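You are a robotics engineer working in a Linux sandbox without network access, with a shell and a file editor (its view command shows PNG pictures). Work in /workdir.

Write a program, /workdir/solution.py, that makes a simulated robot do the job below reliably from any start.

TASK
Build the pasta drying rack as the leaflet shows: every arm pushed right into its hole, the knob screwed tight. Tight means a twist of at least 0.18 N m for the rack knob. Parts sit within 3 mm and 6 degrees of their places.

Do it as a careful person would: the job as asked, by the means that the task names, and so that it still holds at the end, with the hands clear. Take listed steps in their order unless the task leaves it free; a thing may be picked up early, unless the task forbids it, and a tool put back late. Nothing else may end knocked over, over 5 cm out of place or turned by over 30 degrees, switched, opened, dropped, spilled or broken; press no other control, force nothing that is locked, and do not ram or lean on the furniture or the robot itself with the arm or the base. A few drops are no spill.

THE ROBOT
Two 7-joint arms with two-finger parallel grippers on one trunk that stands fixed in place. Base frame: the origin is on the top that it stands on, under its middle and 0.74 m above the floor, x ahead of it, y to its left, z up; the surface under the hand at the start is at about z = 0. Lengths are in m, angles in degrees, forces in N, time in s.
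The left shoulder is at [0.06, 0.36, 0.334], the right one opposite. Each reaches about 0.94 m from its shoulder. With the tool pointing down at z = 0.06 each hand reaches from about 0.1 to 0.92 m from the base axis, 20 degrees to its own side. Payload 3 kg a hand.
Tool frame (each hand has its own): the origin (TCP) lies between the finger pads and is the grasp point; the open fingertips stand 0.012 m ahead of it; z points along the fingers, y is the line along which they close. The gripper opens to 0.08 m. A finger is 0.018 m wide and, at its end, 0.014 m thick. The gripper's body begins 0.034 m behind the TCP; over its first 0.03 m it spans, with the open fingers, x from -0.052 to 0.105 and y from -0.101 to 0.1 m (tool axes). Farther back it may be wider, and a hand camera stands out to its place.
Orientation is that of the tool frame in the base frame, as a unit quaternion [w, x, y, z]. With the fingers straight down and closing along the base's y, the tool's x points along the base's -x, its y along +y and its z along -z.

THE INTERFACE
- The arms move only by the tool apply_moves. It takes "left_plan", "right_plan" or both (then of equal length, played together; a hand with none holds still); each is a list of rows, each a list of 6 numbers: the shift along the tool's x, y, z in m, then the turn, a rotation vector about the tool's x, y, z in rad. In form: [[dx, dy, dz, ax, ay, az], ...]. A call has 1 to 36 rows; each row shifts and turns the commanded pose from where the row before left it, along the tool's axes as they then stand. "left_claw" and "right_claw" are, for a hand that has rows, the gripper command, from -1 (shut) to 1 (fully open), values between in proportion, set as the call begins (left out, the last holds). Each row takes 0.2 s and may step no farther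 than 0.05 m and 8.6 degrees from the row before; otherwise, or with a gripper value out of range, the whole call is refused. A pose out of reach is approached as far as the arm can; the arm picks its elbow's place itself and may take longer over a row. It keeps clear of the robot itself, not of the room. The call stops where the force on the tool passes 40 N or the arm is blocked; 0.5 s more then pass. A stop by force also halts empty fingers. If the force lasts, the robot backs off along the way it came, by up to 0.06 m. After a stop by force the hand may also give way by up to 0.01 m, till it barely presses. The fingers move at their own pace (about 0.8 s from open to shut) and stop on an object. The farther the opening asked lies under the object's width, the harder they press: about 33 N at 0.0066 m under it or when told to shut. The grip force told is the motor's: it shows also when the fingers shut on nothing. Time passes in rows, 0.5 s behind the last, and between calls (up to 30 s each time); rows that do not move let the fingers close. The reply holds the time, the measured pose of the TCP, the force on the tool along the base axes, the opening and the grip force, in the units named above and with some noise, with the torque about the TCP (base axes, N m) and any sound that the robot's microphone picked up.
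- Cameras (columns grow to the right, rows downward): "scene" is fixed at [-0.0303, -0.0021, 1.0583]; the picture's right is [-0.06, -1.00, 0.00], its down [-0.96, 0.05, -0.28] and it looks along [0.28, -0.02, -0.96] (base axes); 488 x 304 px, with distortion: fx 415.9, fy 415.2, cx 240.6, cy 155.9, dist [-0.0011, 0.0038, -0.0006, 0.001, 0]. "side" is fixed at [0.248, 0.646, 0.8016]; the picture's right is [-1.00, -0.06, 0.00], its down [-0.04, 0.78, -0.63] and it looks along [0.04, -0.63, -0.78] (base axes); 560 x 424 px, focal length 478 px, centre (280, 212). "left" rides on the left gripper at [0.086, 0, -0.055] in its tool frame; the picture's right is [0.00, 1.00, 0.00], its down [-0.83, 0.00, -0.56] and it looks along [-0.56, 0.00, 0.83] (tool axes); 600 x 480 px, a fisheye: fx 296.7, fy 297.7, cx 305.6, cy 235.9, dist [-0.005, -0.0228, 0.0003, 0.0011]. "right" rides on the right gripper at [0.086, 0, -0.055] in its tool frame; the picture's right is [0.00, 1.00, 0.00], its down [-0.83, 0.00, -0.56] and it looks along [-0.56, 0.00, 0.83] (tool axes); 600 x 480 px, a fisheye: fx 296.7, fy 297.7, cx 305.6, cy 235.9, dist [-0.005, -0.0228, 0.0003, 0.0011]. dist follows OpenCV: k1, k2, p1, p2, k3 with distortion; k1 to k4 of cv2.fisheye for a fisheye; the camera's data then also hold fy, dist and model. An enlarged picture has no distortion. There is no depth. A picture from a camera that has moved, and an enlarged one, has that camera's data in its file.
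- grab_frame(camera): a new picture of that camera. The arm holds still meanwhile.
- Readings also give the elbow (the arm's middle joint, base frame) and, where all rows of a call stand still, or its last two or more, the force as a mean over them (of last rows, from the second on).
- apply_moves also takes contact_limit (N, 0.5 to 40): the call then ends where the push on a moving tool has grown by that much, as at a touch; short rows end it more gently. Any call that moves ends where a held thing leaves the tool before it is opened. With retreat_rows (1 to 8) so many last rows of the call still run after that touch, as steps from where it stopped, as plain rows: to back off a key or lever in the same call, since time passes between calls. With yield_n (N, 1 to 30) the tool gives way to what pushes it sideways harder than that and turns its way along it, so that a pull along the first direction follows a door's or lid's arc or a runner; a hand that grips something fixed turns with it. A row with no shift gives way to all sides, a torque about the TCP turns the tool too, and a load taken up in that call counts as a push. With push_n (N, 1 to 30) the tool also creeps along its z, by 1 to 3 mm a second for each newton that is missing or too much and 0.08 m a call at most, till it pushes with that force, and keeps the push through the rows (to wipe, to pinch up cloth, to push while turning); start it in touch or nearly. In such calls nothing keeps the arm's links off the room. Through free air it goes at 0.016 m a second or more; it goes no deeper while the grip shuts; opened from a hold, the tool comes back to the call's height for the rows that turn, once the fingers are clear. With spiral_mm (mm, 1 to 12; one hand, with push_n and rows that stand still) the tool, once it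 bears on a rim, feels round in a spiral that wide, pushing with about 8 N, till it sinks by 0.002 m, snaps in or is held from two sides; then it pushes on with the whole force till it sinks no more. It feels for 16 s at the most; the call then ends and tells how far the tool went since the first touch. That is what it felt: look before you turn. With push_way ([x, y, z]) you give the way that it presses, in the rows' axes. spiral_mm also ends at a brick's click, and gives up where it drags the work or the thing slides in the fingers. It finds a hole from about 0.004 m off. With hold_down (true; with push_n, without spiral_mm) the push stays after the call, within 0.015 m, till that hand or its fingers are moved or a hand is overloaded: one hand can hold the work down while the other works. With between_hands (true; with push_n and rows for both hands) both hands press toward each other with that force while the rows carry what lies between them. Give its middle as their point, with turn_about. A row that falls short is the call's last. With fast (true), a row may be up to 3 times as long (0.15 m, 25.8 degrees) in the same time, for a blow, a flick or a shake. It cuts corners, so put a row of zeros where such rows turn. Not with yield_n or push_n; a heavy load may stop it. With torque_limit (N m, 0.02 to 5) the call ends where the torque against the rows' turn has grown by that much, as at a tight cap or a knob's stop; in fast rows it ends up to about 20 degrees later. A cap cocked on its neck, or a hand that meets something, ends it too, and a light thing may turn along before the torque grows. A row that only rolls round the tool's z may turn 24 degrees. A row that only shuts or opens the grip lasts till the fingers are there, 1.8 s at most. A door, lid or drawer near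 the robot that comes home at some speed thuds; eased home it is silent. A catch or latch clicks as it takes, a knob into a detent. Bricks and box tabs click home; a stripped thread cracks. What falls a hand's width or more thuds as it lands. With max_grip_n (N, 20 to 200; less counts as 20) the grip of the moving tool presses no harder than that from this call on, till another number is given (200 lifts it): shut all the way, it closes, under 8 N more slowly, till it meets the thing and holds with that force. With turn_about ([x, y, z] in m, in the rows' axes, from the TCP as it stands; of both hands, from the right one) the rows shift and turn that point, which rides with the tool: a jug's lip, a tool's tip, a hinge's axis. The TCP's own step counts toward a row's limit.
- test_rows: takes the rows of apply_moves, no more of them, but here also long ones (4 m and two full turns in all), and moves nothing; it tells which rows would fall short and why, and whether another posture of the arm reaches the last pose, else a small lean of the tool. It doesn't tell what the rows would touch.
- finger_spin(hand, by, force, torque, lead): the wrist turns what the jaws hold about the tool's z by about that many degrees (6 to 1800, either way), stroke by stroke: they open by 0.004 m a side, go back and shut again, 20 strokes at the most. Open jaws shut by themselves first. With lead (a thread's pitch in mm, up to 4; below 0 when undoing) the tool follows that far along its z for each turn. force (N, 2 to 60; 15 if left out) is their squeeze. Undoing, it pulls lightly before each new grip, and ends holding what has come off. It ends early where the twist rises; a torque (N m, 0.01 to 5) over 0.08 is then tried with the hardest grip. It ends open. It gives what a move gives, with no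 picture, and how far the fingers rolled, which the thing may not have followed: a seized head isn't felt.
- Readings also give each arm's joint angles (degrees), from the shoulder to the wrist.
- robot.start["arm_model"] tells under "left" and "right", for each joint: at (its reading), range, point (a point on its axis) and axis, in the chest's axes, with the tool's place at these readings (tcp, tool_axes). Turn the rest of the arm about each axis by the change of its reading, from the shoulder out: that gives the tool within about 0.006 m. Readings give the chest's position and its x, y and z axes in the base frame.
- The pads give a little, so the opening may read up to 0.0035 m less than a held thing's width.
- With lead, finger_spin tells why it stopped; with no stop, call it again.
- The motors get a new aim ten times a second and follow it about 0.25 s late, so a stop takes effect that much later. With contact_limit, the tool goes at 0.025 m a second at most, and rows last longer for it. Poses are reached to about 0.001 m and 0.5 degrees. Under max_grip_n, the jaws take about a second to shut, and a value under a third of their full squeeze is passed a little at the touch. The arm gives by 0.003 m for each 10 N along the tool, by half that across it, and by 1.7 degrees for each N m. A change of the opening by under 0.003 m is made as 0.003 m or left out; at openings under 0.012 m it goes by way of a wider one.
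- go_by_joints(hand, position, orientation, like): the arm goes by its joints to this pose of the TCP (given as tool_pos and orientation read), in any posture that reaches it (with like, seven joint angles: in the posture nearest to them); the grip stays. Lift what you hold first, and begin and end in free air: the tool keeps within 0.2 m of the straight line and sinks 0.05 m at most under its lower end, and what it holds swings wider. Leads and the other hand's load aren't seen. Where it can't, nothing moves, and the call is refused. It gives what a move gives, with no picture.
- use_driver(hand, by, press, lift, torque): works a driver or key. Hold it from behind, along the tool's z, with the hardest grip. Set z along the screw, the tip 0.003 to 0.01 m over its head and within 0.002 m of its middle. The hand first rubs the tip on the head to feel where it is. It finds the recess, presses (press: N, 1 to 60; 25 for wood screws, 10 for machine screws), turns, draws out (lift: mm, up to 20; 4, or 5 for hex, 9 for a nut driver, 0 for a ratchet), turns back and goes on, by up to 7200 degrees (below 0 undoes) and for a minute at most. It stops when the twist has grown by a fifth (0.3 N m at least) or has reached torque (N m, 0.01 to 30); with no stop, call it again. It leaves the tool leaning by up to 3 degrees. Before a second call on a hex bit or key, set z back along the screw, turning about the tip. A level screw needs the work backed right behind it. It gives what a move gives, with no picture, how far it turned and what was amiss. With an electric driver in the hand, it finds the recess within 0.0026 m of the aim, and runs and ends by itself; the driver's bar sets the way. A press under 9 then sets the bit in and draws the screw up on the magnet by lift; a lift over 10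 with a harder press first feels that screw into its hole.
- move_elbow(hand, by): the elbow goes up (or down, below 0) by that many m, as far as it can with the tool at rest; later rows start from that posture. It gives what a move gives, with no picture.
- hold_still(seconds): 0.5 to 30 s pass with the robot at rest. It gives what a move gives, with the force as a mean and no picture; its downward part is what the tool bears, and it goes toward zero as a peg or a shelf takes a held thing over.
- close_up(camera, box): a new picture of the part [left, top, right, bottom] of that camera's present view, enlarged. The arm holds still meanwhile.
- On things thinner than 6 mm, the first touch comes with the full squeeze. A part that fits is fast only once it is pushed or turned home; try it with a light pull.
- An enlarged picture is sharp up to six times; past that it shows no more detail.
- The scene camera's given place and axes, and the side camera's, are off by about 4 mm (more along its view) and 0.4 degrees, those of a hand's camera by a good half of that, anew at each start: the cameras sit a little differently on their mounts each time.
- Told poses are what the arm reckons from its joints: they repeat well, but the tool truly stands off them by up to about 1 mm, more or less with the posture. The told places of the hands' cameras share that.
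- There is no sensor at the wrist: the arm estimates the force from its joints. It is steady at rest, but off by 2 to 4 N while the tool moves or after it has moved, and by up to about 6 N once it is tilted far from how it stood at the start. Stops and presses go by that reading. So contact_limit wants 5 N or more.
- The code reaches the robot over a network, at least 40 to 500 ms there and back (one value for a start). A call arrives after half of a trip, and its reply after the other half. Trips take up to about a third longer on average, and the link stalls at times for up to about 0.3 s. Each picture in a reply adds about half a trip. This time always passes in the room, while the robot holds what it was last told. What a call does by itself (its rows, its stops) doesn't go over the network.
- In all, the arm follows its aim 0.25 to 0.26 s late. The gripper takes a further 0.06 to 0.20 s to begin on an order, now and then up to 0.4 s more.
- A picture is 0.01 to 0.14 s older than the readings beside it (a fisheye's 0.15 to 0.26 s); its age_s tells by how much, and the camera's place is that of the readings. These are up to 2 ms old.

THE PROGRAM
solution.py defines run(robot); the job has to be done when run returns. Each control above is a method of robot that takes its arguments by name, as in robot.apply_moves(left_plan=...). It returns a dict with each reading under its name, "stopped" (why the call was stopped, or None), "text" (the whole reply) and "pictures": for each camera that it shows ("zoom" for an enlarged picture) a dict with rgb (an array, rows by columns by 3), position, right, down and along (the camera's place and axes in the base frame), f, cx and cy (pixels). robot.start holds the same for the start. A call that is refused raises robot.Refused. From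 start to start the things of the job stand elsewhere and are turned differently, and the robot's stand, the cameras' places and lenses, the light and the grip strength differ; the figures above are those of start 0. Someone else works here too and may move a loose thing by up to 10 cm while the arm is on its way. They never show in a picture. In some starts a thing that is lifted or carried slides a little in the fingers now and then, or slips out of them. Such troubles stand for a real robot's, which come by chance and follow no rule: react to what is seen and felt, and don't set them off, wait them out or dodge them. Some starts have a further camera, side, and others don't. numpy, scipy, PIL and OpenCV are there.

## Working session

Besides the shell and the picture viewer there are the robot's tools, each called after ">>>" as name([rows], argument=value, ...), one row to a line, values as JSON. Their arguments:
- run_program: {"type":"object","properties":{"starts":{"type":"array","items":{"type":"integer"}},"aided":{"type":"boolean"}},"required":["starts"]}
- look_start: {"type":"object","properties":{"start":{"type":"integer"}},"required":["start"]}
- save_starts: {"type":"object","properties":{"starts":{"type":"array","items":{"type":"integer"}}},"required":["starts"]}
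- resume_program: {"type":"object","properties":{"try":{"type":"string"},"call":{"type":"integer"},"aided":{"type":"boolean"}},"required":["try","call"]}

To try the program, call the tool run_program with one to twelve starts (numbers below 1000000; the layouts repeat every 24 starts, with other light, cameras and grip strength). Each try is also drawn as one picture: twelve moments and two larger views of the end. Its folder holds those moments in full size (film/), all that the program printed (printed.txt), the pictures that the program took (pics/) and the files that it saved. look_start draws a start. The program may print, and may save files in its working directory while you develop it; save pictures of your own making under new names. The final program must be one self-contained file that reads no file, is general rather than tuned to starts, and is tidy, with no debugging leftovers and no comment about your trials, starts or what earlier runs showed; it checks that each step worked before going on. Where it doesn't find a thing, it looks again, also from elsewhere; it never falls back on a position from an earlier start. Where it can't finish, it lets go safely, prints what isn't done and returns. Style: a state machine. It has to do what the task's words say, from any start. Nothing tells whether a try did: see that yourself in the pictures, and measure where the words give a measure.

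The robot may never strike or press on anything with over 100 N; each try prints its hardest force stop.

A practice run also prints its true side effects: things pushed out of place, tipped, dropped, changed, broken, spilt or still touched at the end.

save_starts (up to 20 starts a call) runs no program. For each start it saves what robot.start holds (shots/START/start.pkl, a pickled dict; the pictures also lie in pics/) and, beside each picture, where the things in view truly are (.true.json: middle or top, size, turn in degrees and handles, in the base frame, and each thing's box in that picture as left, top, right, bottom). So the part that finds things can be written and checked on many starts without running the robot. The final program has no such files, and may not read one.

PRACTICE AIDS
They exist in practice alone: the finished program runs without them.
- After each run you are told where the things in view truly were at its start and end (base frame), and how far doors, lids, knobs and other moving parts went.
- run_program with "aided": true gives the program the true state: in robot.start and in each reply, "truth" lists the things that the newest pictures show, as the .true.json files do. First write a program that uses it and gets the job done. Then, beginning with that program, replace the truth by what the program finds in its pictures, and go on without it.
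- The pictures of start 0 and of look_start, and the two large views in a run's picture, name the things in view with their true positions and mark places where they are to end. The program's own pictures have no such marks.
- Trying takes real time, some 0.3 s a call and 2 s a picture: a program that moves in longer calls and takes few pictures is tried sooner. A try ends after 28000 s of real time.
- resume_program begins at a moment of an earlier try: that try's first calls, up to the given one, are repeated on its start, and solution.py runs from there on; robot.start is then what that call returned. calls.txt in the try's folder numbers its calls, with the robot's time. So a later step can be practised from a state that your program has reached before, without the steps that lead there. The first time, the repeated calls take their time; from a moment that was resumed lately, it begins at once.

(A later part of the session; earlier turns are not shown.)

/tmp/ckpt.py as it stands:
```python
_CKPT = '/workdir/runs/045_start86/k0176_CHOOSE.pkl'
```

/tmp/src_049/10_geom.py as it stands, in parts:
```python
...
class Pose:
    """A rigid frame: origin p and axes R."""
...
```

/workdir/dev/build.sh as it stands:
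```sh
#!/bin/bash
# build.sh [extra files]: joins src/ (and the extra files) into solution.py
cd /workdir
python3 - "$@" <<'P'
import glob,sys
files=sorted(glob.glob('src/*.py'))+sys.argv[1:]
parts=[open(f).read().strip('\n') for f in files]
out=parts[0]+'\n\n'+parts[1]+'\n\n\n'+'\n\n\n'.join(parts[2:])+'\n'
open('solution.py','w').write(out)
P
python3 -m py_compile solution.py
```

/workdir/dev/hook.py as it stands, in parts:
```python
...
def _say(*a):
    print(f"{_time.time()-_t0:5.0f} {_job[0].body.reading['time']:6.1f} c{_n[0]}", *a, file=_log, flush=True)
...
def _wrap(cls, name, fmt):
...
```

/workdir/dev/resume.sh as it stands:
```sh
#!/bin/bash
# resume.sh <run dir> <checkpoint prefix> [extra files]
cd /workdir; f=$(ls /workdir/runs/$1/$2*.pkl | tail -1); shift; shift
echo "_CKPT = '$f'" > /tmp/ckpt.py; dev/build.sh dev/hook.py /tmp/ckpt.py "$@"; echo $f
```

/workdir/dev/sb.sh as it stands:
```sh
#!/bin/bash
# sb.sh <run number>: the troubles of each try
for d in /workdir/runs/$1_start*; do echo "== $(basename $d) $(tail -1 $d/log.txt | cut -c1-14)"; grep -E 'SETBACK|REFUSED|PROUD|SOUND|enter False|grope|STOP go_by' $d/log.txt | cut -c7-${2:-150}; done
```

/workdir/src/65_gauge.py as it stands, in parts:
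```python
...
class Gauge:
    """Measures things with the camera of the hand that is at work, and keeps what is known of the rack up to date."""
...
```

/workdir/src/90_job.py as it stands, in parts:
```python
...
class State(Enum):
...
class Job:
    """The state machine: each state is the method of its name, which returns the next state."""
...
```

```bash
cd /workdir && tail -8 runs/055_start76/calls.txt; ls runs/055_start76/k013*; cat > /tmp/pat2.py <<'P'
_choose0 = Job.choose
def _ch(self):
    out = _choose0(self)
    if out is State.PICK and len(self.bench.rack.filled) >= 3: return State.FINISH
    return out
Job.choose = _ch
_wrap(Gauge, 'open_side', lambda g, a, out: _say('  open side', out))
P
dev/resume.sh 055_start76 k0132 /tmp/pat2.py
```

```text
505 885.8 s apply_moves
506 887.3 s go_by_joints
507 891.6 s go_by_joints
508 892.9 s apply_moves
509 893.1 s close_up
510 900.8 s go_by_joints
511 902.8 s go_by_joints
512 905.1 s go_by_joints
runs/055_start76/k0132_CHOOSE.pkl
runs/055_start76/k0132_PICK.pkl
runs/055_start76/k0135_END.pkl
/workdir/runs/055_start76/k0132_PICK.pkl
```

>>> resume_program(try="055_start76", call=509)

```text
start 76: the program ran to its end; ended at 939 s after 32 calls; force stops 0; side effects: none; picture: runs/056_start76/film.png
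truly, at the start (base frame, m): pasta rack stand middle [0.294, -0.133, 0.141], turned -167.0 degrees; green rack hub middle [0.225, 0.026, 0.021], turned 159.0 degrees; rack arm middle [0.39, 0.24, 0.024], turned 0.0 degrees; rack arm middle [0.39, -0.325, 0.024], turned 0.0 degrees; rack arm middle [0.39, 0.2, 0.024], turned 0.0 degrees; rack arm middle [0.39, -0.365, 0.024], turned 0.0 degrees; rack spacer middle [0.348, -0.283, 0.017], turned -74.0 degrees; white rack hub middle [0.084, 0.212, 0.013], turned 151.0 degrees; rack arm middle [0.39, 0.16, 0.024], turned 0.0 degrees; rack arm middle [0.39, -0.405, 0.024], turned 0.0 degrees; rack arm middle [0.39, 0.12, 0.024], turned 0.0 degrees; rack arm middle [0.39, -0.445, 0.024], turned 0.0 degrees; rack spacer middle [0.284, -0.269, 0.011], turned -2.0 degrees; red rack hub middle [0.106, 0.108, 0.013], turned -64.0 degrees; rack arm middle [0.39, 0.08, 0.024], turned 0.0 degrees; rack arm middle [0.39, -0.485, 0.024], turned 0.0 degrees
truly, at the end (base frame, m): pasta rack stand middle [0.37, -0.103, 0.141], turned -165.0 degrees; green rack hub middle [0.37, -0.103, 0.163], turned -165.0 degrees; rack arm middle [0.39, 0.241, 0.024], turned 0.0 degrees; rack arm middle [0.286, -0.126, 0.16], turned 15.0 degrees; rack arm middle [0.39, 0.201, 0.024], turned 0.0 degrees; rack arm middle [0.39, -0.365, 0.024], turned 0.0 degrees; rack spacer middle [0.432, -0.61, 0.011], turned -30.0 degrees; white rack hub middle [0.084, 0.212, 0.013], turned 151.0 degrees; rack arm middle [0.39, 0.161, 0.024], turned 0.0 degrees; rack arm middle [0.39, -0.405, 0.024], turned 0.0 degrees; rack arm middle [0.39, 0.121, 0.024], turned 0.0 degrees; rack arm middle [0.39, -0.445, 0.024], turned 0.0 degrees; rack spacer middle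 [0.512, 0.368, 0.011], turned 44.0 degrees; red rack hub middle [0.106, 0.108, 0.013], turned -64.0 degrees; rack arm middle [0.454, -0.076, 0.16], turned 18.0 degrees; rack arm middle [0.39, -0.485, 0.024], turned 0.0 degrees
Not done: 2 x spacer not fitted; 1 x white hub not fitted; 1 x red hub not fitted; 1 x knob not fitted; 9 x arm not fitted; the knob is not tight (None).
```

```bash
cd /workdir && cut -c1-220 runs/056_start76/log.txt | tail -60
```

```text
  130  898.2 c135   at left 0.91 [274.3, -253.6, 97.4] dq 2.0
  131  898.2 c136   fit lying q0.71 s1.00 p[273.1, -253.0, 9.0] d[-6.5, 0.6, 1.2] [0.4, 1.9, -0.0] yaw0.3 
  132  898.2 c137   open side None
  134  903.1 c139   feel left 0.8 F [1.7, 0.2, 0.0] off [-0.2, 0.3, -0.8]
  135  904.4 c140   shut 0.0106
  138  906.5 c142   fit grip q0.73 s0.90 p[273.4, -253.2, 79.6] d[-0.5, 0.0, 2.6] [-0.0, -1.5, 0.1] yaw15.2 
  138  906.5 c142 PICK -> INSERT 
  141  910.1 c144   at left 0.63 [285.5, -187.3, 300.0] dq 2.0
  142  910.1 c145   fit hub q0.80 s0.83 p[369.7, -104.3, 163.1] d[-0.6, -2.4, 0.0] [1.3, 1.1, -0.0] yaw15.1 
  144  912.0 c147   fit grip q0.68 s0.89 p[265.0, -131.7, 203.4] d[0.2, -0.1, 0.3] [0.0, -0.5, -0.0] yaw-178.0 
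  147  914.7 c150   fit peep q0.80 s0.38 p[370.0, -104.3, 163.2] d[0.3, -0.1, 0.1] [0.0, 0.1, -0.5] yaw14.6 
  151  919.2 c152   fit peep q0.81 s0.46 p[369.8, -104.0, 163.4] d[-0.2, 0.3, 0.2] [-0.0, 0.1, -0.1] yaw14.5 
  151  919.2 c152   enter True F [1.6, 2.6, -0.1]
  156  924.8 c156   pressed [-3.1, 1.7, 0.0] -0.6
  160  929.4 c160   fit hub q0.72 s0.83 p[370.1, -104.3, 162.5] d[0.3, -0.1, -0.6] [-0.3, -0.1, 0.4] yaw15.6 
  161  929.4 c161   fit arm q0.84 s0.81 p[358.6, -107.7, 162.6] d[-0.4, -0.3, -0.0] [-0.0, -0.8, 0.0] yaw-164.8 
  161  929.4 c161   arm (0, 2) True 
  161  929.4 c161 INSERT -> CHOOSE 
  162  929.4 c161 CHOOSE -> PICK arm [388.8, 121.3, 24.3] left INSERT (0, 1) score 1.05 q[-35.0, 14.0, 65.0, 153.0, -31.0, 24.0, 58.0]
  168  938.7 c164 FINISH -> END 
```

```bash
cd /workdir && cat > /tmp/pat2.py <<'P'
def _prepare(j): j.rolls = Counter()
_ly = Gauge.lying
def _low(self, kind, pose):
    out = _ly(self, kind, pose); return Pose((*out.p[:2], 0.0038), out.R)
Gauge.lying = _low
Job.insert = lambda self: State.END
P
dev/resume.sh 050_start80 k0681_PICK /tmp/pat2.py
```

```text
/workdir/runs/050_start80/k0681_PICK.pkl
```

>>> resume_program(try="050_start80", call=681)

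```text
start 80: the program ran to its end; ended at 1077 s after 12 calls; force stops 0; side effects: rack arm6 is still touched; picture: runs/057_start80/film.png
truly, at the start (base frame, m): pasta rack stand middle [0.267, -0.135, 0.141], turned -113.0 degrees; green rack hub middle [0.149, 0.058, 0.02], turned 0.0 degrees; rack arm middle [0.34, 0.24, 0.024], turned 0.0 degrees; rack arm middle [0.331, -0.33, 0.024], turned 2.0 degrees; rack arm middle [0.34, 0.2, 0.024], turned 0.0 degrees; rack arm middle [0.333, -0.37, 0.024], turned 2.0 degrees; rack spacer middle [0.189, -0.434, 0.019], turned -121.0 degrees; white rack hub middle [0.198, 0.23, 0.021], turned -60.0 degrees; rack arm middle [0.34, 0.16, 0.024], turned 0.0 degrees; rack arm middle [0.334, -0.41, 0.024], turned 2.0 degrees; rack arm middle [0.34, 0.12, 0.024], turned 0.0 degrees; rack arm middle [0.336, -0.45, 0.024], turned 2.0 degrees; rack spacer middle [0.252, -0.291, 0.017], turned 8.0 degrees; red rack hub middle [0.198, 0.14, 0.021], turned -30.0 degrees; rack arm middle [0.34, 0.08, 0.024], turned 0.0 degrees; rack arm middle [0.337, -0.49, 0.024], turned 2.0 degrees
truly, at the end (base frame, m): pasta rack stand middle [0.286, -0.113, 0.141], turned -112.0 degrees; green rack hub middle [0.287, -0.113, 0.163], turned -23.0 degrees; rack arm middle [0.2, -0.124, 0.207], turned 7.0 degrees; rack arm middle [0.254, -0.194, 0.16], turned -112.0 degrees; rack arm middle [0.299, -0.199, 0.207], turned -82.0 degrees; rack arm middle [0.206, -0.08, 0.16], turned 158.0 degrees; rack spacer middle [0.286, -0.113, 0.187], turned 21.0 degrees; white rack hub middle [0.287, -0.113, 0.211], turned 8.0 degrees; rack arm middle [0.373, -0.101, 0.207], turned -172.0 degrees; rack arm middle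 [0.276, -0.027, 0.207], turned -83.0 degrees; rack arm middle [0.512, 0.367, 0.079], turned 60.0 degrees; rack arm middle [0.216, -0.165, 0.256], turned 36.0 degrees; rack spacer middle [0.287, -0.114, 0.235], turned 24.0 degrees; red rack hub middle [0.286, -0.113, 0.259], turned -53.0 degrees; rack arm middle [0.321, -0.033, 0.159], turned 67.0 degrees; rack arm middle [0.338, -0.184, 0.255], turned -54.0 degrees
```

```bash
cd /workdir && cut -c1-220 runs/057_start80/log.txt | tail; cut -c1-150 runs/057_start80/moves.txt
```

```text
  889 1068.9 c685   at left 0.58 [512.2, 366.7, 89.2] dq 3.0
  890 1068.9 c686   fit lying q0.94 s1.00 p[513.2, 368.9, 3.7] d[-3.1, 0.0, -0.8] [0.6, -1.1, -0.0] yaw-120.5 
  894 1074.1 c690   feel left 1.8 F [1.8, -0.7, 0.1] off [-0.2, -0.0, -1.8]
  895 1075.3 c691   shut 0.011
  898 1077.3 c693   fit grip q0.86 s0.91 p[511.8, 367.3, 78.8] d[0.7, 0.1, -2.1] [0.0, 1.6, 0.1] yaw-46.7 
  898 1077.3 c693 PICK -> INSERT 
682 1063.7 hold_ l 0 [542.0, 417.8, 87.8] [-0.152, -0.493, 0.852, -0.084] F [1.3, -1.1, -3.4] M [-0.06, 0.47, -0.23] w 0.0281 q [-10.7, 20.6, 0.2, 129
683 1065.5 go_by l 0 [542.4, 418.3, 359.8] [-0.151, -0.495, 0.851, -0.085] F [-0.3, -2.1, -3.0] M [-0.02, 0.21, -0.19] w 0.0281 q [-10.8, -3.7, -1.7, 
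684 1067.7 go_by l 0 [512.6, 367.8, 89.1] [0.004, -0.495, 0.869, 0.005] F [-0.1, -0.9, -1.9] M [0.03, 0.12, -0.14] w 0.0281 q [-53.2, 19.9, 46.9, 144.
685 1068.9 apply l 3 [512.2, 366.7, 89.2] [0.007, -0.495, 0.869, 0.001] F [0.0, -1.7, -1.2] M [0.19, 0.05, -0.24] w 0.0281 q [-53.4, 19.8, 47.0, 144.7
688 1070.3 apply l 2 [512.6, 367.4, 46.5] [0.015, -0.499, 0.866, 0.008] F [1.5, -0.4, -2.8] M [0.06, 0.32, 0.03] w 0.0281 q [-43.2, 26.0, 35.0, 142.1,
689 1073.3 apply l 12 [513.2, 368.7, 13.1] [0.014, -0.499, 0.866, 0.007] F [1.1, -1.0, 2.5] M [-0.02, 0.39, -0.08] w 0.0281 q [-39.0, 31.7, 29.3, 139.
690 1074.1 apply l 1 [513.2, 368.8, 13.1] [0.014, -0.499, 0.866, 0.007] F [1.8, -0.7, 0.1] M [-0.01, 0.34, -0.09] w 0.0281 q [-39.0, 31.7, 29.3, 139.2
691 1075.3 apply l 1 [513.3, 368.8, 13.1] [0.014, -0.499, 0.866, 0.007] F [1.5, -1.0, 0.1] M [-0.04, 0.25, -0.05] w 0.011 q [-39.0, 31.7, 29.3, 139.2,
692 1077.3 apply l 7 [512.4, 367.8, 86.1] [0.012, -0.499, 0.866, 0.008] F [0.6, -1.0, -3.9] M [0.0, 0.25, -0.18] w 0.011 q [-50.4, 19.5, 44.2, 144.6, 
```

```bash
cd /workdir && cat > /tmp/pat.py <<'P'
_wrap(Gauge, 'open_side', lambda g, a, out: _say('  open side', out))
_wrap(Chooser, 'trapped', lambda g, a, out: _say('  trapped', a[1].p[:2].round(3), [p.kind.name for p in out]))
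P
dev/build.sh && cp solution.py /tmp/final_b.py && dev/build.sh dev/hook.py /tmp/pat.py
```

```text
(no output)
```

>>> run_program(starts=[81,82,83,84,85,88,89,90,91,92,93,94])

```text
start 81: the program ran to its end; ended at 1490 s after 693 calls; force stops 0; side effects: none; picture: runs/058_start81/film.png
truly, at the start (base frame, m): pasta rack stand middle [0.338, -0.043, 0.141], turned -92.0 degrees; green rack hub middle [0.243, 0.258, 0.021], turned 10.0 degrees; rack arm middle [0.39, 0.34, 0.024], turned 0.0 degrees; rack arm middle [0.389, -0.229, 0.024], turned 0.0 degrees; rack arm middle [0.39, 0.3, 0.024], turned 0.0 degrees; rack arm middle [0.39, -0.269, 0.024], turned 0.0 degrees; rack spacer middle [0.29, -0.167, 0.011], turned 13.0 degrees; white rack hub middle [0.13, 0.183, 0.013], turned -67.0 degrees; rack arm middle [0.39, 0.26, 0.024], turned 0.0 degrees; rack arm middle [0.39, -0.309, 0.024], turned 0.0 degrees; rack arm middle [0.39, 0.22, 0.024], turned 0.0 degrees; rack arm middle [0.39, -0.349, 0.024], turned 0.0 degrees; rack spacer middle [0.226, -0.314, 0.019], turned -70.0 degrees; red rack hub middle [0.244, 0.356, 0.021], turned 105.0 degrees; rack arm middle [0.39, 0.18, 0.024], turned 0.0 degrees; rack arm middle [0.39, -0.389, 0.024], turned 0.0 degrees
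truly, at the end (base frame, m): pasta rack stand middle [0.339, -0.044, 0.141], turned -92.0 degrees; green rack hub middle [0.339, -0.044, 0.163], turned -2.0 degrees; rack arm middle [0.386, 0.029, 0.256], turned 58.0 degrees; rack arm middle [0.335, -0.131, 0.16], turned -92.0 degrees; rack arm middle [0.293, -0.118, 0.256], turned -122.0 degrees; rack arm middle [0.252, -0.041, 0.16], turned 178.0 degrees; rack spacer middle [0.339, -0.043, 0.235], turned 26.0 degrees; white rack hub middle [0.339, -0.044, 0.211], turned -62.0 degrees; rack arm middle [0.416, -0.004, 0.208], turned -153.0 degrees; rack arm middle [0.261, -0.084, 0.208], turned 27.0 degrees; rack arm middle [0.38, -0.121, 0.208], turned 118.0 degrees; rack arm middle [0.298, 0.033, 0.208], turned -62.0 degrees; rack spacer middle [0.339, -0.044, 0.187], turned -29.0 degrees; red rack hub middle [0.339, -0.044, 0.259], turned 148.0 degrees; rack arm middle [0.425, -0.047, 0.16], turned -2.0 degrees; rack arm middle [0.413, -0.09, 0.256], turned 148.0 degrees
The rack is built.

start 82: the program ran to its end; ended at 1244 s after 753 calls; force stops 0; side effects: none; picture: runs/058_start82/film.png
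truly, at the start (base frame, m): pasta rack stand middle [0.254, -0.003, 0.141], turned -93.0 degrees; green rack hub middle [0.253, 0.191, 0.021], turned 71.0 degrees; rack arm middle [0.4, 0.344, 0.024], turned 0.0 degrees; rack arm middle [0.391, -0.229, 0.024], turned 0.0 degrees; rack arm middle [0.4, 0.304, 0.024], turned 0.0 degrees; rack arm middle [0.391, -0.269, 0.024], turned 0.0 degrees; rack spacer middle [0.233, -0.165, 0.011], turned 43.0 degrees; white rack hub middle [0.101, 0.151, 0.013], turned -93.0 degrees; rack arm middle [0.4, 0.264, 0.024], turned 0.0 degrees; rack arm middle [0.391, -0.309, 0.024], turned 0.0 degrees; rack arm middle [0.401, 0.224, 0.024], turned 0.0 degrees; rack arm middle [0.391, -0.349, 0.024], turned 0.0 degrees; rack spacer middle [0.251, -0.33, 0.019], turned -90.0 degrees; red rack hub middle [0.226, 0.304, 0.021], turned 56.0 degrees; rack arm middle [0.401, 0.184, 0.024], turned 0.0 degrees; rack arm middle [0.392, -0.389, 0.024], turned 0.0 degrees
truly, at the end (base frame, m): pasta rack stand middle [0.254, -0.003, 0.141], turned -93.0 degrees; green rack hub middle [0.254, -0.003, 0.163], turned 87.0 degrees; rack arm middle [0.181, 0.043, 0.256], turned -32.0 degrees; rack arm middle [0.341, -0.007, 0.16], turned 177.0 degrees; rack arm middle [0.331, 0.036, 0.208], turned -153.0 degrees; rack arm middle [0.177, -0.044, 0.208], turned 27.0 degrees; rack spacer middle [0.254, -0.004, 0.235], turned 38.0 degrees; white rack hub middle [0.254, -0.004, 0.211], turned -63.0 degrees; rack arm middle [0.214, 0.074, 0.208], turned -63.0 degrees; rack arm middle [0.293, -0.081, 0.208], turned 117.0 degrees; rack arm middle [0.25, -0.09, 0.16], turned -93.0 degrees; rack arm middle [0.206, -0.076, 0.256], turned 57.0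 degrees; rack spacer middle [0.254, -0.004, 0.187], turned 132.0 degrees; red rack hub middle [0.254, -0.004, 0.259], turned 147.0 degrees; rack arm middle [0.167, 0.001, 0.16], turned 177.0 degrees; rack arm middle [0.326, -0.052, 0.256], turned 146.0 degrees
The rack is built.

start 83: the program ran to its end; ended at 1286 s after 665 calls; force stops 0; side effects: none; picture: runs/058_start83/film.png
truly, at the start (base frame, m): pasta rack stand middle [0.243, -0.102, 0.141], turned 152.0 degrees; green rack hub middle [0.113, 0.114, 0.013], turned 22.0 degrees; rack arm middle [0.39, 0.29, 0.024], turned 0.0 degrees; rack arm middle [0.39, -0.275, 0.024], turned 0.0 degrees; rack arm middle [0.39, 0.25, 0.024], turned 0.0 degrees; rack arm middle [0.39, -0.315, 0.024], turned 0.0 degrees; rack spacer middle [0.216, -0.299, 0.019], turned 122.0 degrees; white rack hub middle [0.248, 0.28, 0.021], turned -60.0 degrees; rack arm middle [0.39, 0.21, 0.024], turned 0.0 degrees; rack arm middle [0.39, -0.355, 0.024], turned 0.0 degrees; rack arm middle [0.39, 0.17, 0.024], turned 0.0 degrees; rack arm middle [0.39, -0.395, 0.024], turned 0.0 degrees; rack spacer middle [0.414, -0.214, 0.011], turned -124.0 degrees; red rack hub middle [0.221, 0.19, 0.021], turned -82.0 degrees; rack arm middle [0.39, 0.13, 0.024], turned 0.0 degrees; rack arm middle [0.39, -0.435, 0.024], turned 0.0 degrees
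truly, at the end (base frame, m): pasta rack stand middle [0.29, -0.074, 0.141], turned 151.0 degrees; green rack hub middle [0.29, -0.074, 0.163], turned -29.0 degrees; rack arm middle [0.365, -0.03, 0.256], turned 31.0 degrees; rack arm middle [0.366, -0.116, 0.16], turned 151.0 degrees; rack arm middle [0.215, -0.12, 0.256], turned 31.0 degrees; rack arm middle [0.248, -0.15, 0.16], turned 61.0 degrees; rack spacer middle [0.29, -0.074, 0.235], turned 91.0 degrees; white rack hub middle [0.29, -0.074, 0.211], turned -89.0 degrees; rack arm middle [0.292, -0.161, 0.208], turned 91.0 degrees; rack arm middle [0.289, 0.013, 0.208], turned -89.0 degrees; rack arm middle [0.377, -0.073, 0.208], turned 1.0 degrees; rack arm middle [0.203, -0.075, 0.208], turned 1.0 degrees; rack spacer middle [0.29, -0.074, 0.187], turned -129.0 degrees; red rack hub middle [0.29, -0.075, 0.259], turned -59.0 degrees; rack arm middle [0.332, 0.002, 0.16], turned -119.0 degrees; rack arm middle [0.334, -0.15, 0.256], turned -59.0 degrees
The rack is built.

start 84: the program ran to its end; ended at 1431 s after 723 calls; force stops 0; side effects: none; picture: runs/058_start84/film.png
truly, at the start (base frame, m): pasta rack stand middle [0.293, -0.048, 0.141], turned -93.0 degrees; green rack hub middle [0.143, 0.197, 0.013], turned -53.0 degrees; rack arm middle [0.39, 0.34, 0.024], turned 0.0 degrees; rack arm middle [0.407, -0.238, 0.024], turned -3.0 degrees; rack arm middle [0.39, 0.3, 0.024], turned 0.0 degrees; rack arm middle [0.405, -0.278, 0.024], turned -3.0 degrees; rack spacer middle [0.24, -0.341, 0.019], turned -170.0 degrees; white rack hub middle [0.248, 0.33, 0.021], turned -60.0 degrees; rack arm middle [0.39, 0.26, 0.024], turned 0.0 degrees; rack arm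 middle [0.403, -0.318, 0.024], turned -3.0 degrees; rack arm middle [0.39, 0.22, 0.024], turned 0.0 degrees; rack arm middle [0.401, -0.358, 0.024], turned -3.0 degrees; rack spacer middle [0.253, -0.172, 0.011], turned 105.0 degrees; red rack hub middle [0.045, 0.126, 0.013], turned 30.0 degrees; rack arm middle [0.39, 0.18, 0.024], turned 0.0 degrees; rack arm middle [0.398, -0.398, 0.024], turned -3.0 degrees
truly, at the end (base frame, m): pasta rack stand middle [0.293, -0.047, 0.141], turned -92.0 degrees; green rack hub middle [0.293, -0.048, 0.163], turned -2.0 degrees; rack arm middle [0.219, -0.001, 0.256], turned 148.0 degrees; rack arm middle [0.205, -0.045, 0.159], turned 178.0 degrees; rack arm middle [0.246, -0.121, 0.256], turned 57.0 degrees; rack arm middle [0.296, 0.039, 0.16], turned -92.0 degrees; rack spacer middle [0.293, -0.048, 0.187], turned 178.0 degrees; white rack hub middle [0.292, -0.048, 0.211], turned -63.0 degrees; rack arm middle [0.332, -0.125, 0.208], turned 117.0 degrees; rack arm middle [0.215, -0.087, 0.208], turned 26.0 degrees; rack arm middle [0.252, 0.03, 0.208], turned -63.0 degrees; rack arm middle [0.37, -0.009, 0.208], turned -153.0 degrees; rack spacer middle [0.292, -0.047, 0.235], turned 148.0 degrees; red rack hub middle [0.292, -0.048, 0.259], turned 57.0 degrees; rack arm middle [0.379, -0.052, 0.16], turned 177.0 degrees; rack arm middle [0.366, -0.095, 0.256], turned 147.0 degrees
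The rack is built.

start 85: the program ran to its end; ended at 1382 s after 675 calls; force stops 0; side effects: none; picture: runs/058_start85/film.png
truly, at the start (base frame, m): pasta rack stand middle [0.22, -0.141, 0.141], turned -69.0 degrees; green rack hub middle [0.248, 0.05, 0.021], turned -90.0 degrees; rack arm middle [0.39, 0.24, 0.024], turned 0.0 degrees; rack arm middle [0.389, -0.331, 0.024], turned 0.0 degrees; rack arm middle [0.39, 0.2, 0.024], turned 0.0 degrees; rack arm middle [0.389, -0.371, 0.024], turned 0.0 degrees; rack spacer middle [0.223, -0.354, 0.019], turned 57.0 degrees; white rack hub middle [0.248, 0.23, 0.021], turned -60.0 degrees; rack arm middle [0.39, 0.16, 0.024], turned 0.0 degrees; rack arm middle [0.389, -0.411, 0.024], turned 0.0 degrees; rack arm middle [0.39, 0.12, 0.024], turned 0.0 degrees; rack arm middle [0.388, -0.451, 0.024], turned 0.0 degrees; rack spacer middle [0.225, -0.288, 0.017], turned -102.0 degrees; red rack hub middle [0.196, 0.134, 0.019], turned -64.0 degrees; rack arm middle [0.39, 0.08, 0.024], turned 0.0 degrees; rack arm middle [0.388, -0.491, 0.024], turned 0.0 degrees
truly, at the end (base frame, m): pasta rack stand middle [0.336, -0.137, 0.141], turned -69.0 degrees; green rack hub middle [0.336, -0.137, 0.163], turned -159.0 degrees; rack arm middle [0.25, -0.124, 0.256], turned -9.0 degrees; rack arm middle [0.367, -0.218, 0.159], turned 111.0 degrees; rack arm middle [0.282, -0.204, 0.208], turned -129.0 degrees; rack arm middle [0.417, -0.105, 0.159], turned -158.0 degrees; rack spacer middle [0.336, -0.136, 0.187], turned 79.0 degrees; white rack hub middle [0.336, -0.136, 0.211], turned -129.0 degrees; rack arm middle [0.391, -0.068, 0.208], turned -129.0 degrees; rack arm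 middle [0.269, -0.082, 0.208], turned 141.0 degrees; rack arm middle [0.404, -0.191, 0.208], turned 141.0 degrees; rack arm middle [0.323, -0.223, 0.256], turned 81.0 degrees; rack spacer middle [0.337, -0.136, 0.235], turned -83.0 degrees; red rack hub middle [0.336, -0.137, 0.259], turned -99.0 degrees; rack arm middle [0.304, -0.056, 0.16], turned 112.0 degrees; rack arm middle [0.422, -0.15, 0.256], turned -9.0 degrees
The rack is built.

start 88: the program ran to its end; ended at 1438 s after 745 calls; force stops 1, the hardest at 40 N; side effects: none; picture: runs/058_start88/film.png
truly, at the start (base frame, m): pasta rack stand middle [0.293, -0.105, 0.141], turned 180.0 degrees; green rack hub middle [0.183, 0.04, 0.017], turned 14.0 degrees; rack arm middle [0.39, 0.24, 0.024], turned 0.0 degrees; rack arm middle [0.373, -0.318, 0.024], turned 4.0 degrees; rack arm middle [0.39, 0.2, 0.024], turned 0.0 degrees; rack arm middle [0.375, -0.358, 0.024], turned 4.0 degrees; rack spacer middle [0.243, -0.416, 0.019], turned 67.0 degrees; white rack hub middle [0.248, 0.23, 0.021], turned -60.0 degrees; rack arm middle [0.39, 0.16, 0.024], turned 0.0 degrees; rack arm middle [0.378, -0.398, 0.024], turned 4.0 degrees; rack arm middle [0.39, 0.12, 0.024], turned 0.0 degrees; rack arm middle [0.381, -0.438, 0.024], turned 4.0 degrees; rack spacer middle [0.444, -0.265, 0.015], turned -144.0 degrees; red rack hub middle [0.077, 0.165, 0.013], turned 75.0 degrees; rack arm middle [0.39, 0.08, 0.024], turned 0.0 degrees; rack arm middle [0.384, -0.478, 0.024], turned 4.0 degrees
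truly, at the end (base frame, m): pasta rack stand middle [0.335, -0.108, 0.141], turned -179.0 degrees; green rack hub middle [0.335, -0.108, 0.163], turned -89.0 degrees; rack arm middle [0.26, -0.152, 0.208], turned 30.0 degrees; rack arm middle [0.337, -0.195, 0.16], turned 91.0 degrees; rack arm middle [0.41, -0.064, 0.208], turned 30.0 degrees; rack arm middle [0.334, -0.021, 0.16], turned 91.0 degrees; rack spacer middle [0.336, -0.108, 0.235], turned -126.0 degrees; white rack hub middle [0.335, -0.108, 0.211], turned -149.0 degrees; rack arm middle [0.381, -0.182, 0.208], turned 122.0 degrees; rack arm middle [0.293, -0.185, 0.256], turned 61.0 degrees; rack arm middle [0.291, -0.033, 0.208], turned 120.0 degrees; rack arm middle [0.411, -0.15, 0.256], turned 152.0 degrees; rack spacer middle [0.335, -0.108, 0.187], turned -149.0 degrees; red rack hub middle [0.335, -0.108, 0.259], turned 61.0 degrees; rack arm middle [0.248, -0.11, 0.16], turned 1.0 degrees; rack arm middle [0.258, -0.067, 0.256], turned -28.0 degrees
The rack is built.

start 89: the program ran to its end; ended at 1460 s after 763 calls; force stops 0; side effects: none; picture: runs/058_start89/film.png
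truly, at the start (base frame, m): pasta rack stand middle [0.282, 0.076, 0.141], turned -169.0 degrees; green rack hub middle [0.248, 0.25, 0.021], turned -90.0 degrees; rack arm middle [0.39, 0.44, 0.024], turned 0.0 degrees; rack arm middle [0.39, -0.125, 0.024], turned 0.0 degrees; rack arm middle [0.39, 0.4, 0.024], turned 0.0 degrees; rack arm middle [0.39, -0.165, 0.024], turned 0.0 degrees; rack spacer middle [0.228, -0.139, 0.019], turned 33.0 degrees; white rack hub middle [0.248, 0.43, 0.021], turned -60.0 degrees; rack arm middle [0.39, 0.36, 0.024], turned 0.0 degrees; rack arm middle [0.39, -0.205, 0.024], turned 0.0 degrees; rack arm middle [0.39, 0.32, 0.024], turned 0.0 degrees; rack arm middle [0.39, -0.245, 0.024], turned 0.0 degrees; rack spacer middle [0.241, -0.065, 0.011], turned -142.0 degrees; red rack hub middle [0.105, 0.201, 0.013], turned 137.0 degrees; rack arm middle [0.39, 0.28, 0.024], turned 0.0 degrees; rack arm middle [0.39, -0.285, 0.024], turned 0.0 degrees
truly, at the end (base frame, m): pasta rack stand middle [0.343, 0.053, 0.141], turned -169.0 degrees; green rack hub middle [0.343, 0.053, 0.163], turned -169.0 degrees; rack arm middle [0.315, -0.029, 0.256], turned 71.0 degrees; rack arm middle [0.359, -0.033, 0.16], turned 101.0 degrees; rack arm middle [0.261, 0.082, 0.256], turned 161.0 degrees; rack arm middle [0.257, 0.036, 0.16], turned -169.0 degrees; rack spacer middle [0.343, 0.053, 0.235], turned 58.0 degrees; white rack hub middle [0.343, 0.053, 0.211], turned -139.0 degrees; rack arm middle [0.277, -0.003, 0.208], turned 40.0 degrees; rack arm middle [0.409, 0.11, 0.208], turned 41.0 degrees; rack arm middle [0.286, 0.119, 0.208], turned 131.0 degrees; rack arm middle [0.4, -0.013, 0.208], turned -49.0 degrees;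 rack spacer middle [0.343, 0.053, 0.187], turned -102.0 degrees; red rack hub middle [0.343, 0.053, 0.259], turned -109.0 degrees; rack arm middle [0.428, 0.069, 0.16], turned 11.0 degrees; rack arm middle [0.371, 0.136, 0.256], turned -109.0 degrees
The rack is built.

start 90: the program ran to its end; ended at 1307 s after 703 calls; force stops 0; side effects: none; picture: runs/058_start90/film.png
truly, at the start (base frame, m): pasta rack stand middle [0.219, 0.002, 0.141], turned 86.0 degrees; green rack hub middle [0.205, 0.148, 0.019], turned 176.0 degrees; rack arm middle [0.39, 0.39, 0.024], turned 0.0 degrees; rack arm middle [0.384, -0.174, 0.024], turned -5.0 degrees; rack arm middle [0.39, 0.35, 0.024], turned 0.0 degrees; rack arm middle [0.381, -0.214, 0.024], turned -5.0 degrees; rack spacer middle [0.241, -0.263, 0.019], turned -64.0 degrees; white rack hub middle [0.12, 0.173, 0.013], turned 150.0 degrees; rack arm middle [0.39, 0.31, 0.024], turned 0.0 degrees; rack arm middle [0.377, -0.254, 0.024], turned -5.0 degrees; rack arm middle [0.39, 0.27, 0.024], turned 0.0 degrees; rack arm middle [0.374, -0.294, 0.024], turned -5.0 degrees; rack spacer middle [0.429, -0.132, 0.016], turned -85.0 degrees; red rack hub middle [0.248, 0.29, 0.021], turned -30.0 degrees; rack arm middle [0.39, 0.23, 0.024], turned 0.0 degrees; rack arm middle [0.371, -0.334, 0.024], turned -5.0 degrees
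truly, at the end (base frame, m): pasta rack stand middle [0.218, 0.003, 0.141], turned 86.0 degrees; green rack hub middle [0.219, 0.003, 0.163], turned 176.0 degrees; rack arm middle [0.29, -0.045, 0.256], turned 146.0 degrees; rack arm middle [0.225, 0.09, 0.16], turned -94.0 degrees; rack arm middle [0.146, 0.051, 0.256], turned -34.0 degrees; rack arm middle [0.213, -0.084, 0.16], turned -94.0 degrees; rack spacer middle [0.218, 0.003, 0.235], turned -5.0 degrees; white rack hub middle [0.219, 0.002, 0.211], turned -64.0 degrees; rack arm middle [0.18, 0.08, 0.208], turned 116.0 degrees; rack arm middle [0.14, -0.036, 0.208], turned 26.0 degrees; rack arm middle [0.256, -0.076, 0.208], turned 116.0 degrees; rack arm middle [0.297, 0.039, 0.208], turned -155.0 degrees; rack spacer middle [0.218, 0.003, 0.187], turned -58.0 degrees; red rack hub middle [0.218, 0.003, 0.259], turned -34.0 degrees; rack arm middle [0.132, 0.009, 0.16], turned -4.0 degrees; rack arm middle [0.169, -0.069, 0.256], turned 56.0 degrees
The rack is built.

start 91: the program ran to its end; ended at 1136 s after 651 calls; force stops 0; side effects: none; picture: runs/058_start91/film.png
truly, at the start (base frame, m): pasta rack stand middle [0.29, -0.016, 0.141], turned -179.0 degrees; green rack hub middle [0.146, 0.134, 0.013], turned 118.0 degrees; rack arm middle [0.39, 0.34, 0.024], turned 0.0 degrees; rack arm middle [0.396, -0.234, 0.024], turned 2.0 degrees; rack arm middle [0.39, 0.3, 0.024], turned 0.0 degrees; rack arm middle [0.397, -0.273, 0.024], turned 2.0 degrees; rack spacer middle [0.251, -0.23, 0.019], turned -111.0 degrees; white rack hub middle [0.248, 0.33, 0.021], turned -60.0 degrees; rack arm middle [0.39, 0.26, 0.024], turned 0.0 degrees; rack arm middle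 [0.398, -0.313, 0.024], turned 2.0 degrees; rack arm middle [0.39, 0.22, 0.024], turned 0.0 degrees; rack arm middle [0.4, -0.353, 0.024], turned 2.0 degrees; rack spacer middle [0.361, -0.192, 0.016], turned 17.0 degrees; red rack hub middle [0.248, 0.24, 0.021], turned -30.0 degrees; rack arm middle [0.39, 0.18, 0.024], turned 0.0 degrees; rack arm middle [0.401, -0.393, 0.024], turned 2.0 degrees
truly, at the end (base frame, m): pasta rack stand middle [0.29, -0.016, 0.141], turned -179.0 degrees; green rack hub middle [0.29, -0.016, 0.163], turned 91.0 degrees; rack arm middle [0.365, -0.06, 0.256], turned 150.0 degrees; rack arm middle [0.203, -0.017, 0.16], turned -180.0 degrees; rack arm middle [0.334, -0.091, 0.208], turned 120.0 degrees; rack arm middle [0.214, -0.058, 0.208], turned 28.0 degrees; rack spacer middle [0.29, -0.017, 0.235], turned -110.0 degrees; white rack hub middle [0.29, -0.016, 0.211], turned -60.0 degrees; rack arm middle [0.245, 0.059, 0.208], turned -59.0 degrees; rack arm middle [0.364, 0.028, 0.208], turned -149.0 degrees; rack arm middle [0.376, -0.016, 0.16], turned -179.0 degrees; rack arm middle [0.247, -0.093, 0.256], turned 61.0 degrees; rack spacer middle [0.289, -0.016, 0.187], turned 31.0 degrees; red rack hub middle [0.29, -0.017, 0.259], turned -29.0 degrees; rack arm middle [0.291, -0.103, 0.16], turned -89.0 degrees; rack arm middle [0.214, 0.026, 0.256], turned -29.0 degrees
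The rack is built.

start 92: the program ran to its end; ended at 1197 s after 707 calls; force stops 0; side effects: none; picture: runs/058_start92/film.png
truly, at the start (base frame, m): pasta rack stand middle [0.312, -0.118, 0.141], turned -86.0 degrees; green rack hub middle [0.133, 0.035, 0.013], turned -153.0 degrees; rack arm middle [0.39, 0.24, 0.024], turned 0.0 degrees; rack arm middle [0.39, -0.325, 0.024], turned 0.0 degrees; rack arm middle [0.39, 0.2, 0.024], turned 0.0 degrees; rack arm middle [0.39, -0.365, 0.024], turned 0.0 degrees; rack spacer middle [0.244, -0.265, 0.011], turned 102.0 degrees; white rack hub middle [0.246, 0.056, 0.021], turned 46.0 degrees; rack arm middle [0.39, 0.16, 0.024], turned 0.0 degrees; rack arm middle [0.39, -0.405, 0.024], turned 0.0 degrees; rack arm middle [0.39, 0.12, 0.024], turned 0.0 degrees; rack arm middle [0.39, -0.445, 0.024], turned 0.0 degrees; rack spacer middle [0.258, -0.371, 0.019], turned 91.0 degrees; red rack hub middle [0.094, 0.181, 0.013], turned 134.0 degrees; rack arm middle [0.39, 0.08, 0.024], turned 0.0 degrees; rack arm middle [0.39, -0.485, 0.024], turned 0.0 degrees
truly, at the end (base frame, m): pasta rack stand middle [0.337, -0.113, 0.141], turned -86.0 degrees; green rack hub middle [0.337, -0.113, 0.163], turned -176.0 degrees; rack arm middle [0.377, -0.035, 0.256], turned -117.0 degrees; rack arm middle [0.343, -0.2, 0.159], turned 94.0 degrees; rack arm middle [0.385, -0.186, 0.208], turned 123.0 degrees; rack arm middle [0.409, -0.065, 0.208], turned 34.0 degrees; rack spacer middle [0.337, -0.113, 0.187], turned 153.0 degrees; white rack hub middle [0.337, -0.113, 0.211], turned 34.0 degrees; rack arm middle [0.289, -0.041, 0.208], turned -57.0 degrees; rack arm middle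 [0.415, -0.152, 0.256], turned -27.0 degrees; rack arm middle [0.332, -0.026, 0.16], turned 94.0 degrees; rack arm middle [0.264, -0.161, 0.208], turned 33.0 degrees; rack spacer middle [0.337, -0.113, 0.235], turned 94.0 degrees; red rack hub middle [0.337, -0.113, 0.259], turned 154.0 degrees; rack arm middle [0.25, -0.119, 0.16], turned 4.0 degrees; rack arm middle [0.298, -0.191, 0.256], turned 63.0 degrees
The rack is built.

start 93: the program ran to its end; ended at 1237 s after 741 calls; force stops 0; side effects: none; picture: runs/058_start93/film.png
truly, at the start (base frame, m): pasta rack stand middle [0.311, -0.127, 0.141], turned -85.0 degrees; green rack hub middle [0.131, 0.033, 0.013], turned 36.0 degrees; rack arm middle [0.39, 0.24, 0.024], turned 0.0 degrees; rack arm middle [0.39, -0.325, 0.024], turned 0.0 degrees; rack arm middle [0.39, 0.2, 0.024], turned 0.0 degrees; rack arm middle [0.39, -0.365, 0.024], turned 0.0 degrees; rack spacer middle [0.279, -0.262, 0.011], turned 162.0 degrees; white rack hub middle [0.248, 0.23, 0.021], turned -60.0 degrees; rack arm middle [0.39, 0.16, 0.024], turned 0.0 degrees; rack arm middle [0.39, -0.405, 0.024], turned 0.0 degrees; rack arm middle [0.39, 0.12, 0.024], turned 0.0 degrees; rack arm middle [0.39, -0.445, 0.024], turned 0.0 degrees; rack spacer middle [0.449, -0.261, 0.011], turned 139.0 degrees; red rack hub middle [0.153, 0.18, 0.013], turned 8.0 degrees; rack arm middle [0.39, 0.08, 0.024], turned 0.0 degrees; rack arm middle [0.39, -0.485, 0.024], turned 0.0 degrees
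truly, at the end (base frame, m): pasta rack stand middle [0.273, -0.101, 0.141], turned -85.0 degrees; green rack hub middle [0.273, -0.102, 0.163], turned -85.0 degrees; rack arm middle [0.344, -0.05, 0.208], turned -145.0 degrees; rack arm middle [0.265, -0.015, 0.159], turned -84.0 degrees; rack arm middle [0.222, -0.03, 0.208], turned 126.0 degrees; rack arm middle [0.202, -0.151, 0.208], turned 35.0 degrees; rack spacer middle [0.273, -0.101, 0.187], turned 33.0 degrees; white rack hub middle [0.273, -0.101, 0.211], turned -55.0 degrees; rack arm middle [0.324, -0.171, 0.208], turned 126.0 degrees; rack arm middle [0.236, -0.18, 0.256], turned 65.0 degrees; rack arm middle [0.187, -0.11, 0.16], turned -174.0 degrees; rack arm middle [0.352, -0.139, 0.256], turned 155.0 degrees; rack spacer middle [0.274, -0.101, 0.235], turned 97.0 degrees; red rack hub middle [0.273, -0.102, 0.259], turned -25.0 degrees; rack arm middle [0.283, -0.188, 0.16], turned 96.0 degrees; rack arm middle [0.194, -0.066, 0.256], turned -25.0 degrees
The rack is built.

start 94: the program ran to its end; ended at 1250 s after 716 calls; force stops 0; side effects: none; picture: runs/058_start94/film.png
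truly, at the start (base frame, m): pasta rack stand middle [0.223, -0.053, 0.141], turned 151.0 degrees; green rack hub middle [0.229, 0.147, 0.021], turned -15.0 degrees; rack arm middle [0.39, 0.34, 0.024], turned 0.0 degrees; rack arm middle [0.394, -0.233, 0.024], turned 3.0 degrees; rack arm middle [0.39, 0.3, 0.024], turned 0.0 degrees; rack arm middle [0.396, -0.273, 0.024], turned 3.0 degrees; rack spacer middle [0.389, -0.161, 0.011], turned -52.0 degrees; white rack hub middle [0.246, 0.351, 0.021], turned 40.0 degrees; rack arm middle [0.39, 0.26, 0.024], turned 0.0 degrees; rack arm middle [0.399, -0.312, 0.024], turned 3.0 degrees; rack arm middle [0.39, 0.22, 0.024], turned 0.0 degrees; rack arm middle [0.401, -0.352, 0.024], turned 3.0 degrees; rack spacer middle [0.231, -0.293, 0.019], turned 80.0 degrees; red rack hub middle [0.047, 0.142, 0.013], turned -127.0 degrees; rack arm middle [0.39, 0.18, 0.024], turned 0.0 degrees; rack arm middle [0.403, -0.392, 0.024], turned 3.0 degrees
truly, at the end (base frame, m): pasta rack stand middle [0.289, -0.055, 0.141], turned 150.0 degrees; green rack hub middle [0.288, -0.055, 0.163], turned -29.0 degrees; rack arm middle [0.244, 0.019, 0.256], turned 121.0 degrees; rack arm middle [0.212, -0.013, 0.16], turned -29.0 degrees; rack arm middle [0.214, -0.1, 0.256], turned 31.0 degrees; rack arm middle [0.246, -0.131, 0.16], turned -119.0 degrees; rack spacer middle [0.289, -0.055, 0.235], turned -76.0 degrees; white rack hub middle [0.288, -0.055, 0.211], turned -180.0 degrees; rack arm middle [0.375, -0.054, 0.208], turned -179.0 degrees; rack arm middle [0.288, -0.142, 0.208], turned 90.0 degrees; rack arm middle [0.201, -0.055, 0.208], turned 180.0 degrees; rack arm middle [0.288, 0.032, 0.208], turned -89.0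 degrees; rack spacer middle [0.289, -0.055, 0.187], turned 63.0 degrees; red rack hub middle [0.289, -0.055, 0.259], turned 120.0 degrees; rack arm middle [0.33, 0.021, 0.16], turned -119.0 degrees; rack arm middle [0.334, -0.13, 0.256], turned 121.0 degrees
The rack is built.
```

```bash
cd /workdir && dev/sb.sh 058 170; grep -h "open side\|trapped.*\['" runs/058_start*/log.txt | cut -c1-120; grep -n -B14 -A12 'limit at 40' runs/058_start88/log.txt | cut -c1-190
```

```text
== 058_start81  1910 1489.5 c
 424.4 c206   enter False F [1.0, 0.6, 0.1]
 434.7 c212   enter False F [-0.1, 0.8, -1.5]
 444.8 c217   enter False F [-7.0, 3.7, 1.6]
 586.5 c289   grope True [339.1, -43.4, 286.2] [0.5, 0.2, -0.6]
 922.5 c467   grope True [337.5, -43.5, 286.3] [-1.1, -3.1, -1.9]
 988.7 c497   grope True [338.9, -44.0, 284.0] [-3.8, 0.3, 0.7]
 995.9 c500   grope True [338.7, -43.9, 272.3] [-1.3, -0.7, -1.2]
== 058_start82  1742 1244.1 c
 465.5 c304   grope True [254.1, -4.1, 286.7] [1.6, 0.5, 0.1]
 472.5 c307   grope True [254.6, -4.3, 255.0] [-0.4, 2.2, 2.3]
 500.2 c326 REFUSED go_by_joints it found no way there; nothing moved
 501.7 c327 REFUSED go_by_joints it found no way there; nothing moved
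 517.9 c340   grope True [255.3, -2.6, 285.4] [-0.8, -1.6, -0.5]
 598.8 c394 SOUND heard: thud
 601.0 c395 STOP go_by_joints stopped (left hand): the held thing left the tool
 601.6 c395 SETBACK insert the arm slipped out
== 058_start83  1790 1285.6 c
 237.8 c122 REFUSED go_by_joints it found no way there; nothing moved
 658.6 c376 REFUSED go_by_joints it found no way there; nothing moved
== 058_start84  1886 1430.8 c
 277.5 c146 SETBACK pick the green hub slipped out
 875.4 c484   enter False F [6.1, 1.9, 0.2]
 931.5 c519   grope True [293.0, -46.1, 287.2] [0.7, -1.0, -0.5]
== 058_start85  1844 1382.2 c
 592.6 c302 SETBACK pick the white hub slipped out
 634.8 c325   grope True [336.9, -136.5, 286.3] [-0.2, -1.0, -0.2]
== 058_start88  1913 1438.1 c
 192.0 c94 SETBACK move_stand stopped in row 3 (left hand): the force on the tool passed its limit at 40 N (the readings are from after the stop); the commanded pos
 354.2 c185 SETBACK pick the green hub slipped out
 593.7 c318 REFUSED go_by_joints it found no way there; nothing moved
 665.2 c362   grope True [334.1, -107.9, 289.9] [-1.5, 1.3, 0.9]
1013.3 c575   enter False F [-3.6, -5.7, 2.6]
== 058_start89  1853 1459.9 c
 140.2 c74 SETBACK move_stand the fingers missed the stand
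 579.9 c329 SETBACK pick the arm fell short
 686.3 c379 REFUSED go_by_joints it found no way there; nothing moved
 686.3 c379 REFUSED go_by_joints it found no way there; nothing moved
 688.4 c380 REFUSED go_by_joints it found no way there; nothing moved
 691.4 c381 REFUSED go_by_joints it found no way there; nothing moved
 901.0 c505   enter False F [-4.5, -6.7, 3.3]
 970.2 c549 REFUSED go_by_joints it found no way there; nothing moved
== 058_start90  1841 1307.3 c
 787.2 c474   grope True [218.3, 1.8, 286.8] [2.3, 1.7, -1.4]
 794.3 c477   grope True [218.9, 2.5, 261.3] [5.2, 0.5, 1.1]
== 058_start91  1658 1135.7 c
 163.4 c101   grope True [289.6, -16.2, 285.6] [-0.7, -2.7, -2.1]
== 058_start92  1746 1196.9 c
 607.5 c396   enter False F [-4.8, -2.4, -0.1]
 615.3 c402   enter False F [-5.3, -3.1, 0.4]
 623.5 c408   enter False F [-4.1, -4.1, 0.6]
 631.3 c414   enter False F [-4.7, -5.2, 3.8]
 639.2 c420   enter False F [-5.6, -2.7, 2.9]
== 058_start93  1781 1237.3 c
 205.8 c126 SETBACK thread the stand is not where it was
 726.6 c486   enter False F [-8.9, -4.6, 3.0]
 733.6 c491   enter False F [-7.1, -4.2, 3.9]
 916.6 c618 REFUSED go_by_joints it found no way there; nothing moved
== 058_start94  1738 1249.9 c
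 249.6 c147   grope True [289.4, -54.3, 284.2] [-1.8, -3.7, 0.0]
 360.0 c223 SETBACK pick the arm slipped out
 518.8 c327   grope True [288.6, -54.9, 287.4] [-1.3, -3.5, -1.7]
 570.5 c357   grope True [289.0, -56.1, 269.6] [0.0, 0.0, 0.5]
33-  168  101.5 c61   at right 0.97 [444.9, 95.4, 389.8] dq 1.0
34-  185  108.1 c64   at right 0.69 [100.6, 80.5, 390.2] dq 0.0
35-  208  122.1 c69   at right 0.66 [325.3, 284.1, 389.7] dq 4.0
36-  225  134.5 c73   at right 0.67 [444.9, 284.7, 389.9] dq 5.0
37-  243  147.1 c78   at left -0.10 [269.1, 319.7, 389.8] dq 0.0
38-  260  157.5 c83   at left 0.60 [410.6, -319.6, 389.5] dq 1.0
39-  268  157.5 c84 SEARCH -> CHOOSE arm(0.390,0.041,23,q1.36) spa(0.444,-0.264,18,q1.18) arm(0.377,-0.357,21,q1.18) arm(0.379,-0.398,22,q1.34) arm(0.389,0.081,21,q1.36) arm(0.382,-0.438,24,
40-  268  157.5 c84 CHOOSE -> MOVE_STAND 
41-  282  157.5 c84   trapped [ 0.294 -0.104] []
42-  305  157.5 c84   trapped [ 0.32  -0.092] []
43-  318  179.9 c86   at left 0.95 [294.1, -104.6, 337.0] dq 7.0
44-  321  179.9 c88   fit stand q0.78 s1.00 p[292.6, -105.7, 0.1] d[-0.9, -1.3, 0.3] [-0.0, -0.0, 0.0] yaw0.5 
45-  324  185.4 c90   feel left 0.1 F [-0.7, 0.8, 0.1] off [-1.1, 0.2, -0.2]
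46-  325  186.8 c91   shut 0.0099
47:  329  188.4 c93 STOP apply_moves stopped in row 3 (left hand): the force on the tool passed its limit at 40 N (the readings are from after the 
48:  331  192.0 c94 SETBACK move_stand stopped in row 3 (left hand): the force on the tool passed its limit at 40 N (the readings are from after the stop); the commanded pose is now the meas
49-  332  193.8 c95 RECOVER -> FIND_STAND 
50-  334  193.8 c97   fit spot_stand q0.75 s1.00 p[302.3, -98.9, 0.3] d[0.9, 0.1, 0.3] [-0.1, -0.0, 0.0] yaw0.0 
51-  334  193.8 c97 FIND_STAND -> CHOOSE 
52-  334  193.8 c97 CHOOSE -> CALIBRATE 
53-  339  200.1 c99   at left 0.94 [302.5, -99.0, 360.3] dq 2.0
54-  342  200.1 c101   fit calibrate q0.78 s1.00 p[302.6, -98.8, -0.1] d[0.3, 0.1, -0.1] [0.0, -0.1, -0.0] yaw0.5 
55-  345  205.2 c103   at left 0.97 [302.5, -98.9, 360.4] dq 6.0
56-  347  205.2 c105   fit calibrate q0.75 s1.00 p[302.4, -98.7, 0.1] d[0.1, 0.2, 0.1] [-0.0, -0.0, 0.0] yaw0.5 
57-  350  210.2 c107   at left 0.97 [302.4, -98.7, 359.9] dq 7.0
58-  353  210.2 c109   fit calibrate q0.71 s1.00 p[302.0, -98.8, 0.0] d[-0.2, 0.1, 0.0] [-0.0, -0.0, -0.0] yaw0.5 
59-  359  220.8 c114   at right 0.94 [302.7, -99.2, 359.9] dq 1.0
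60-  362  220.8 c116   fit calibrate q0.76 s1.00 p[303.8, -97.3, -0.1] d[1.5, 1.6, -0.1] [0.0, -0.0, -0.0] yaw0.5 
```

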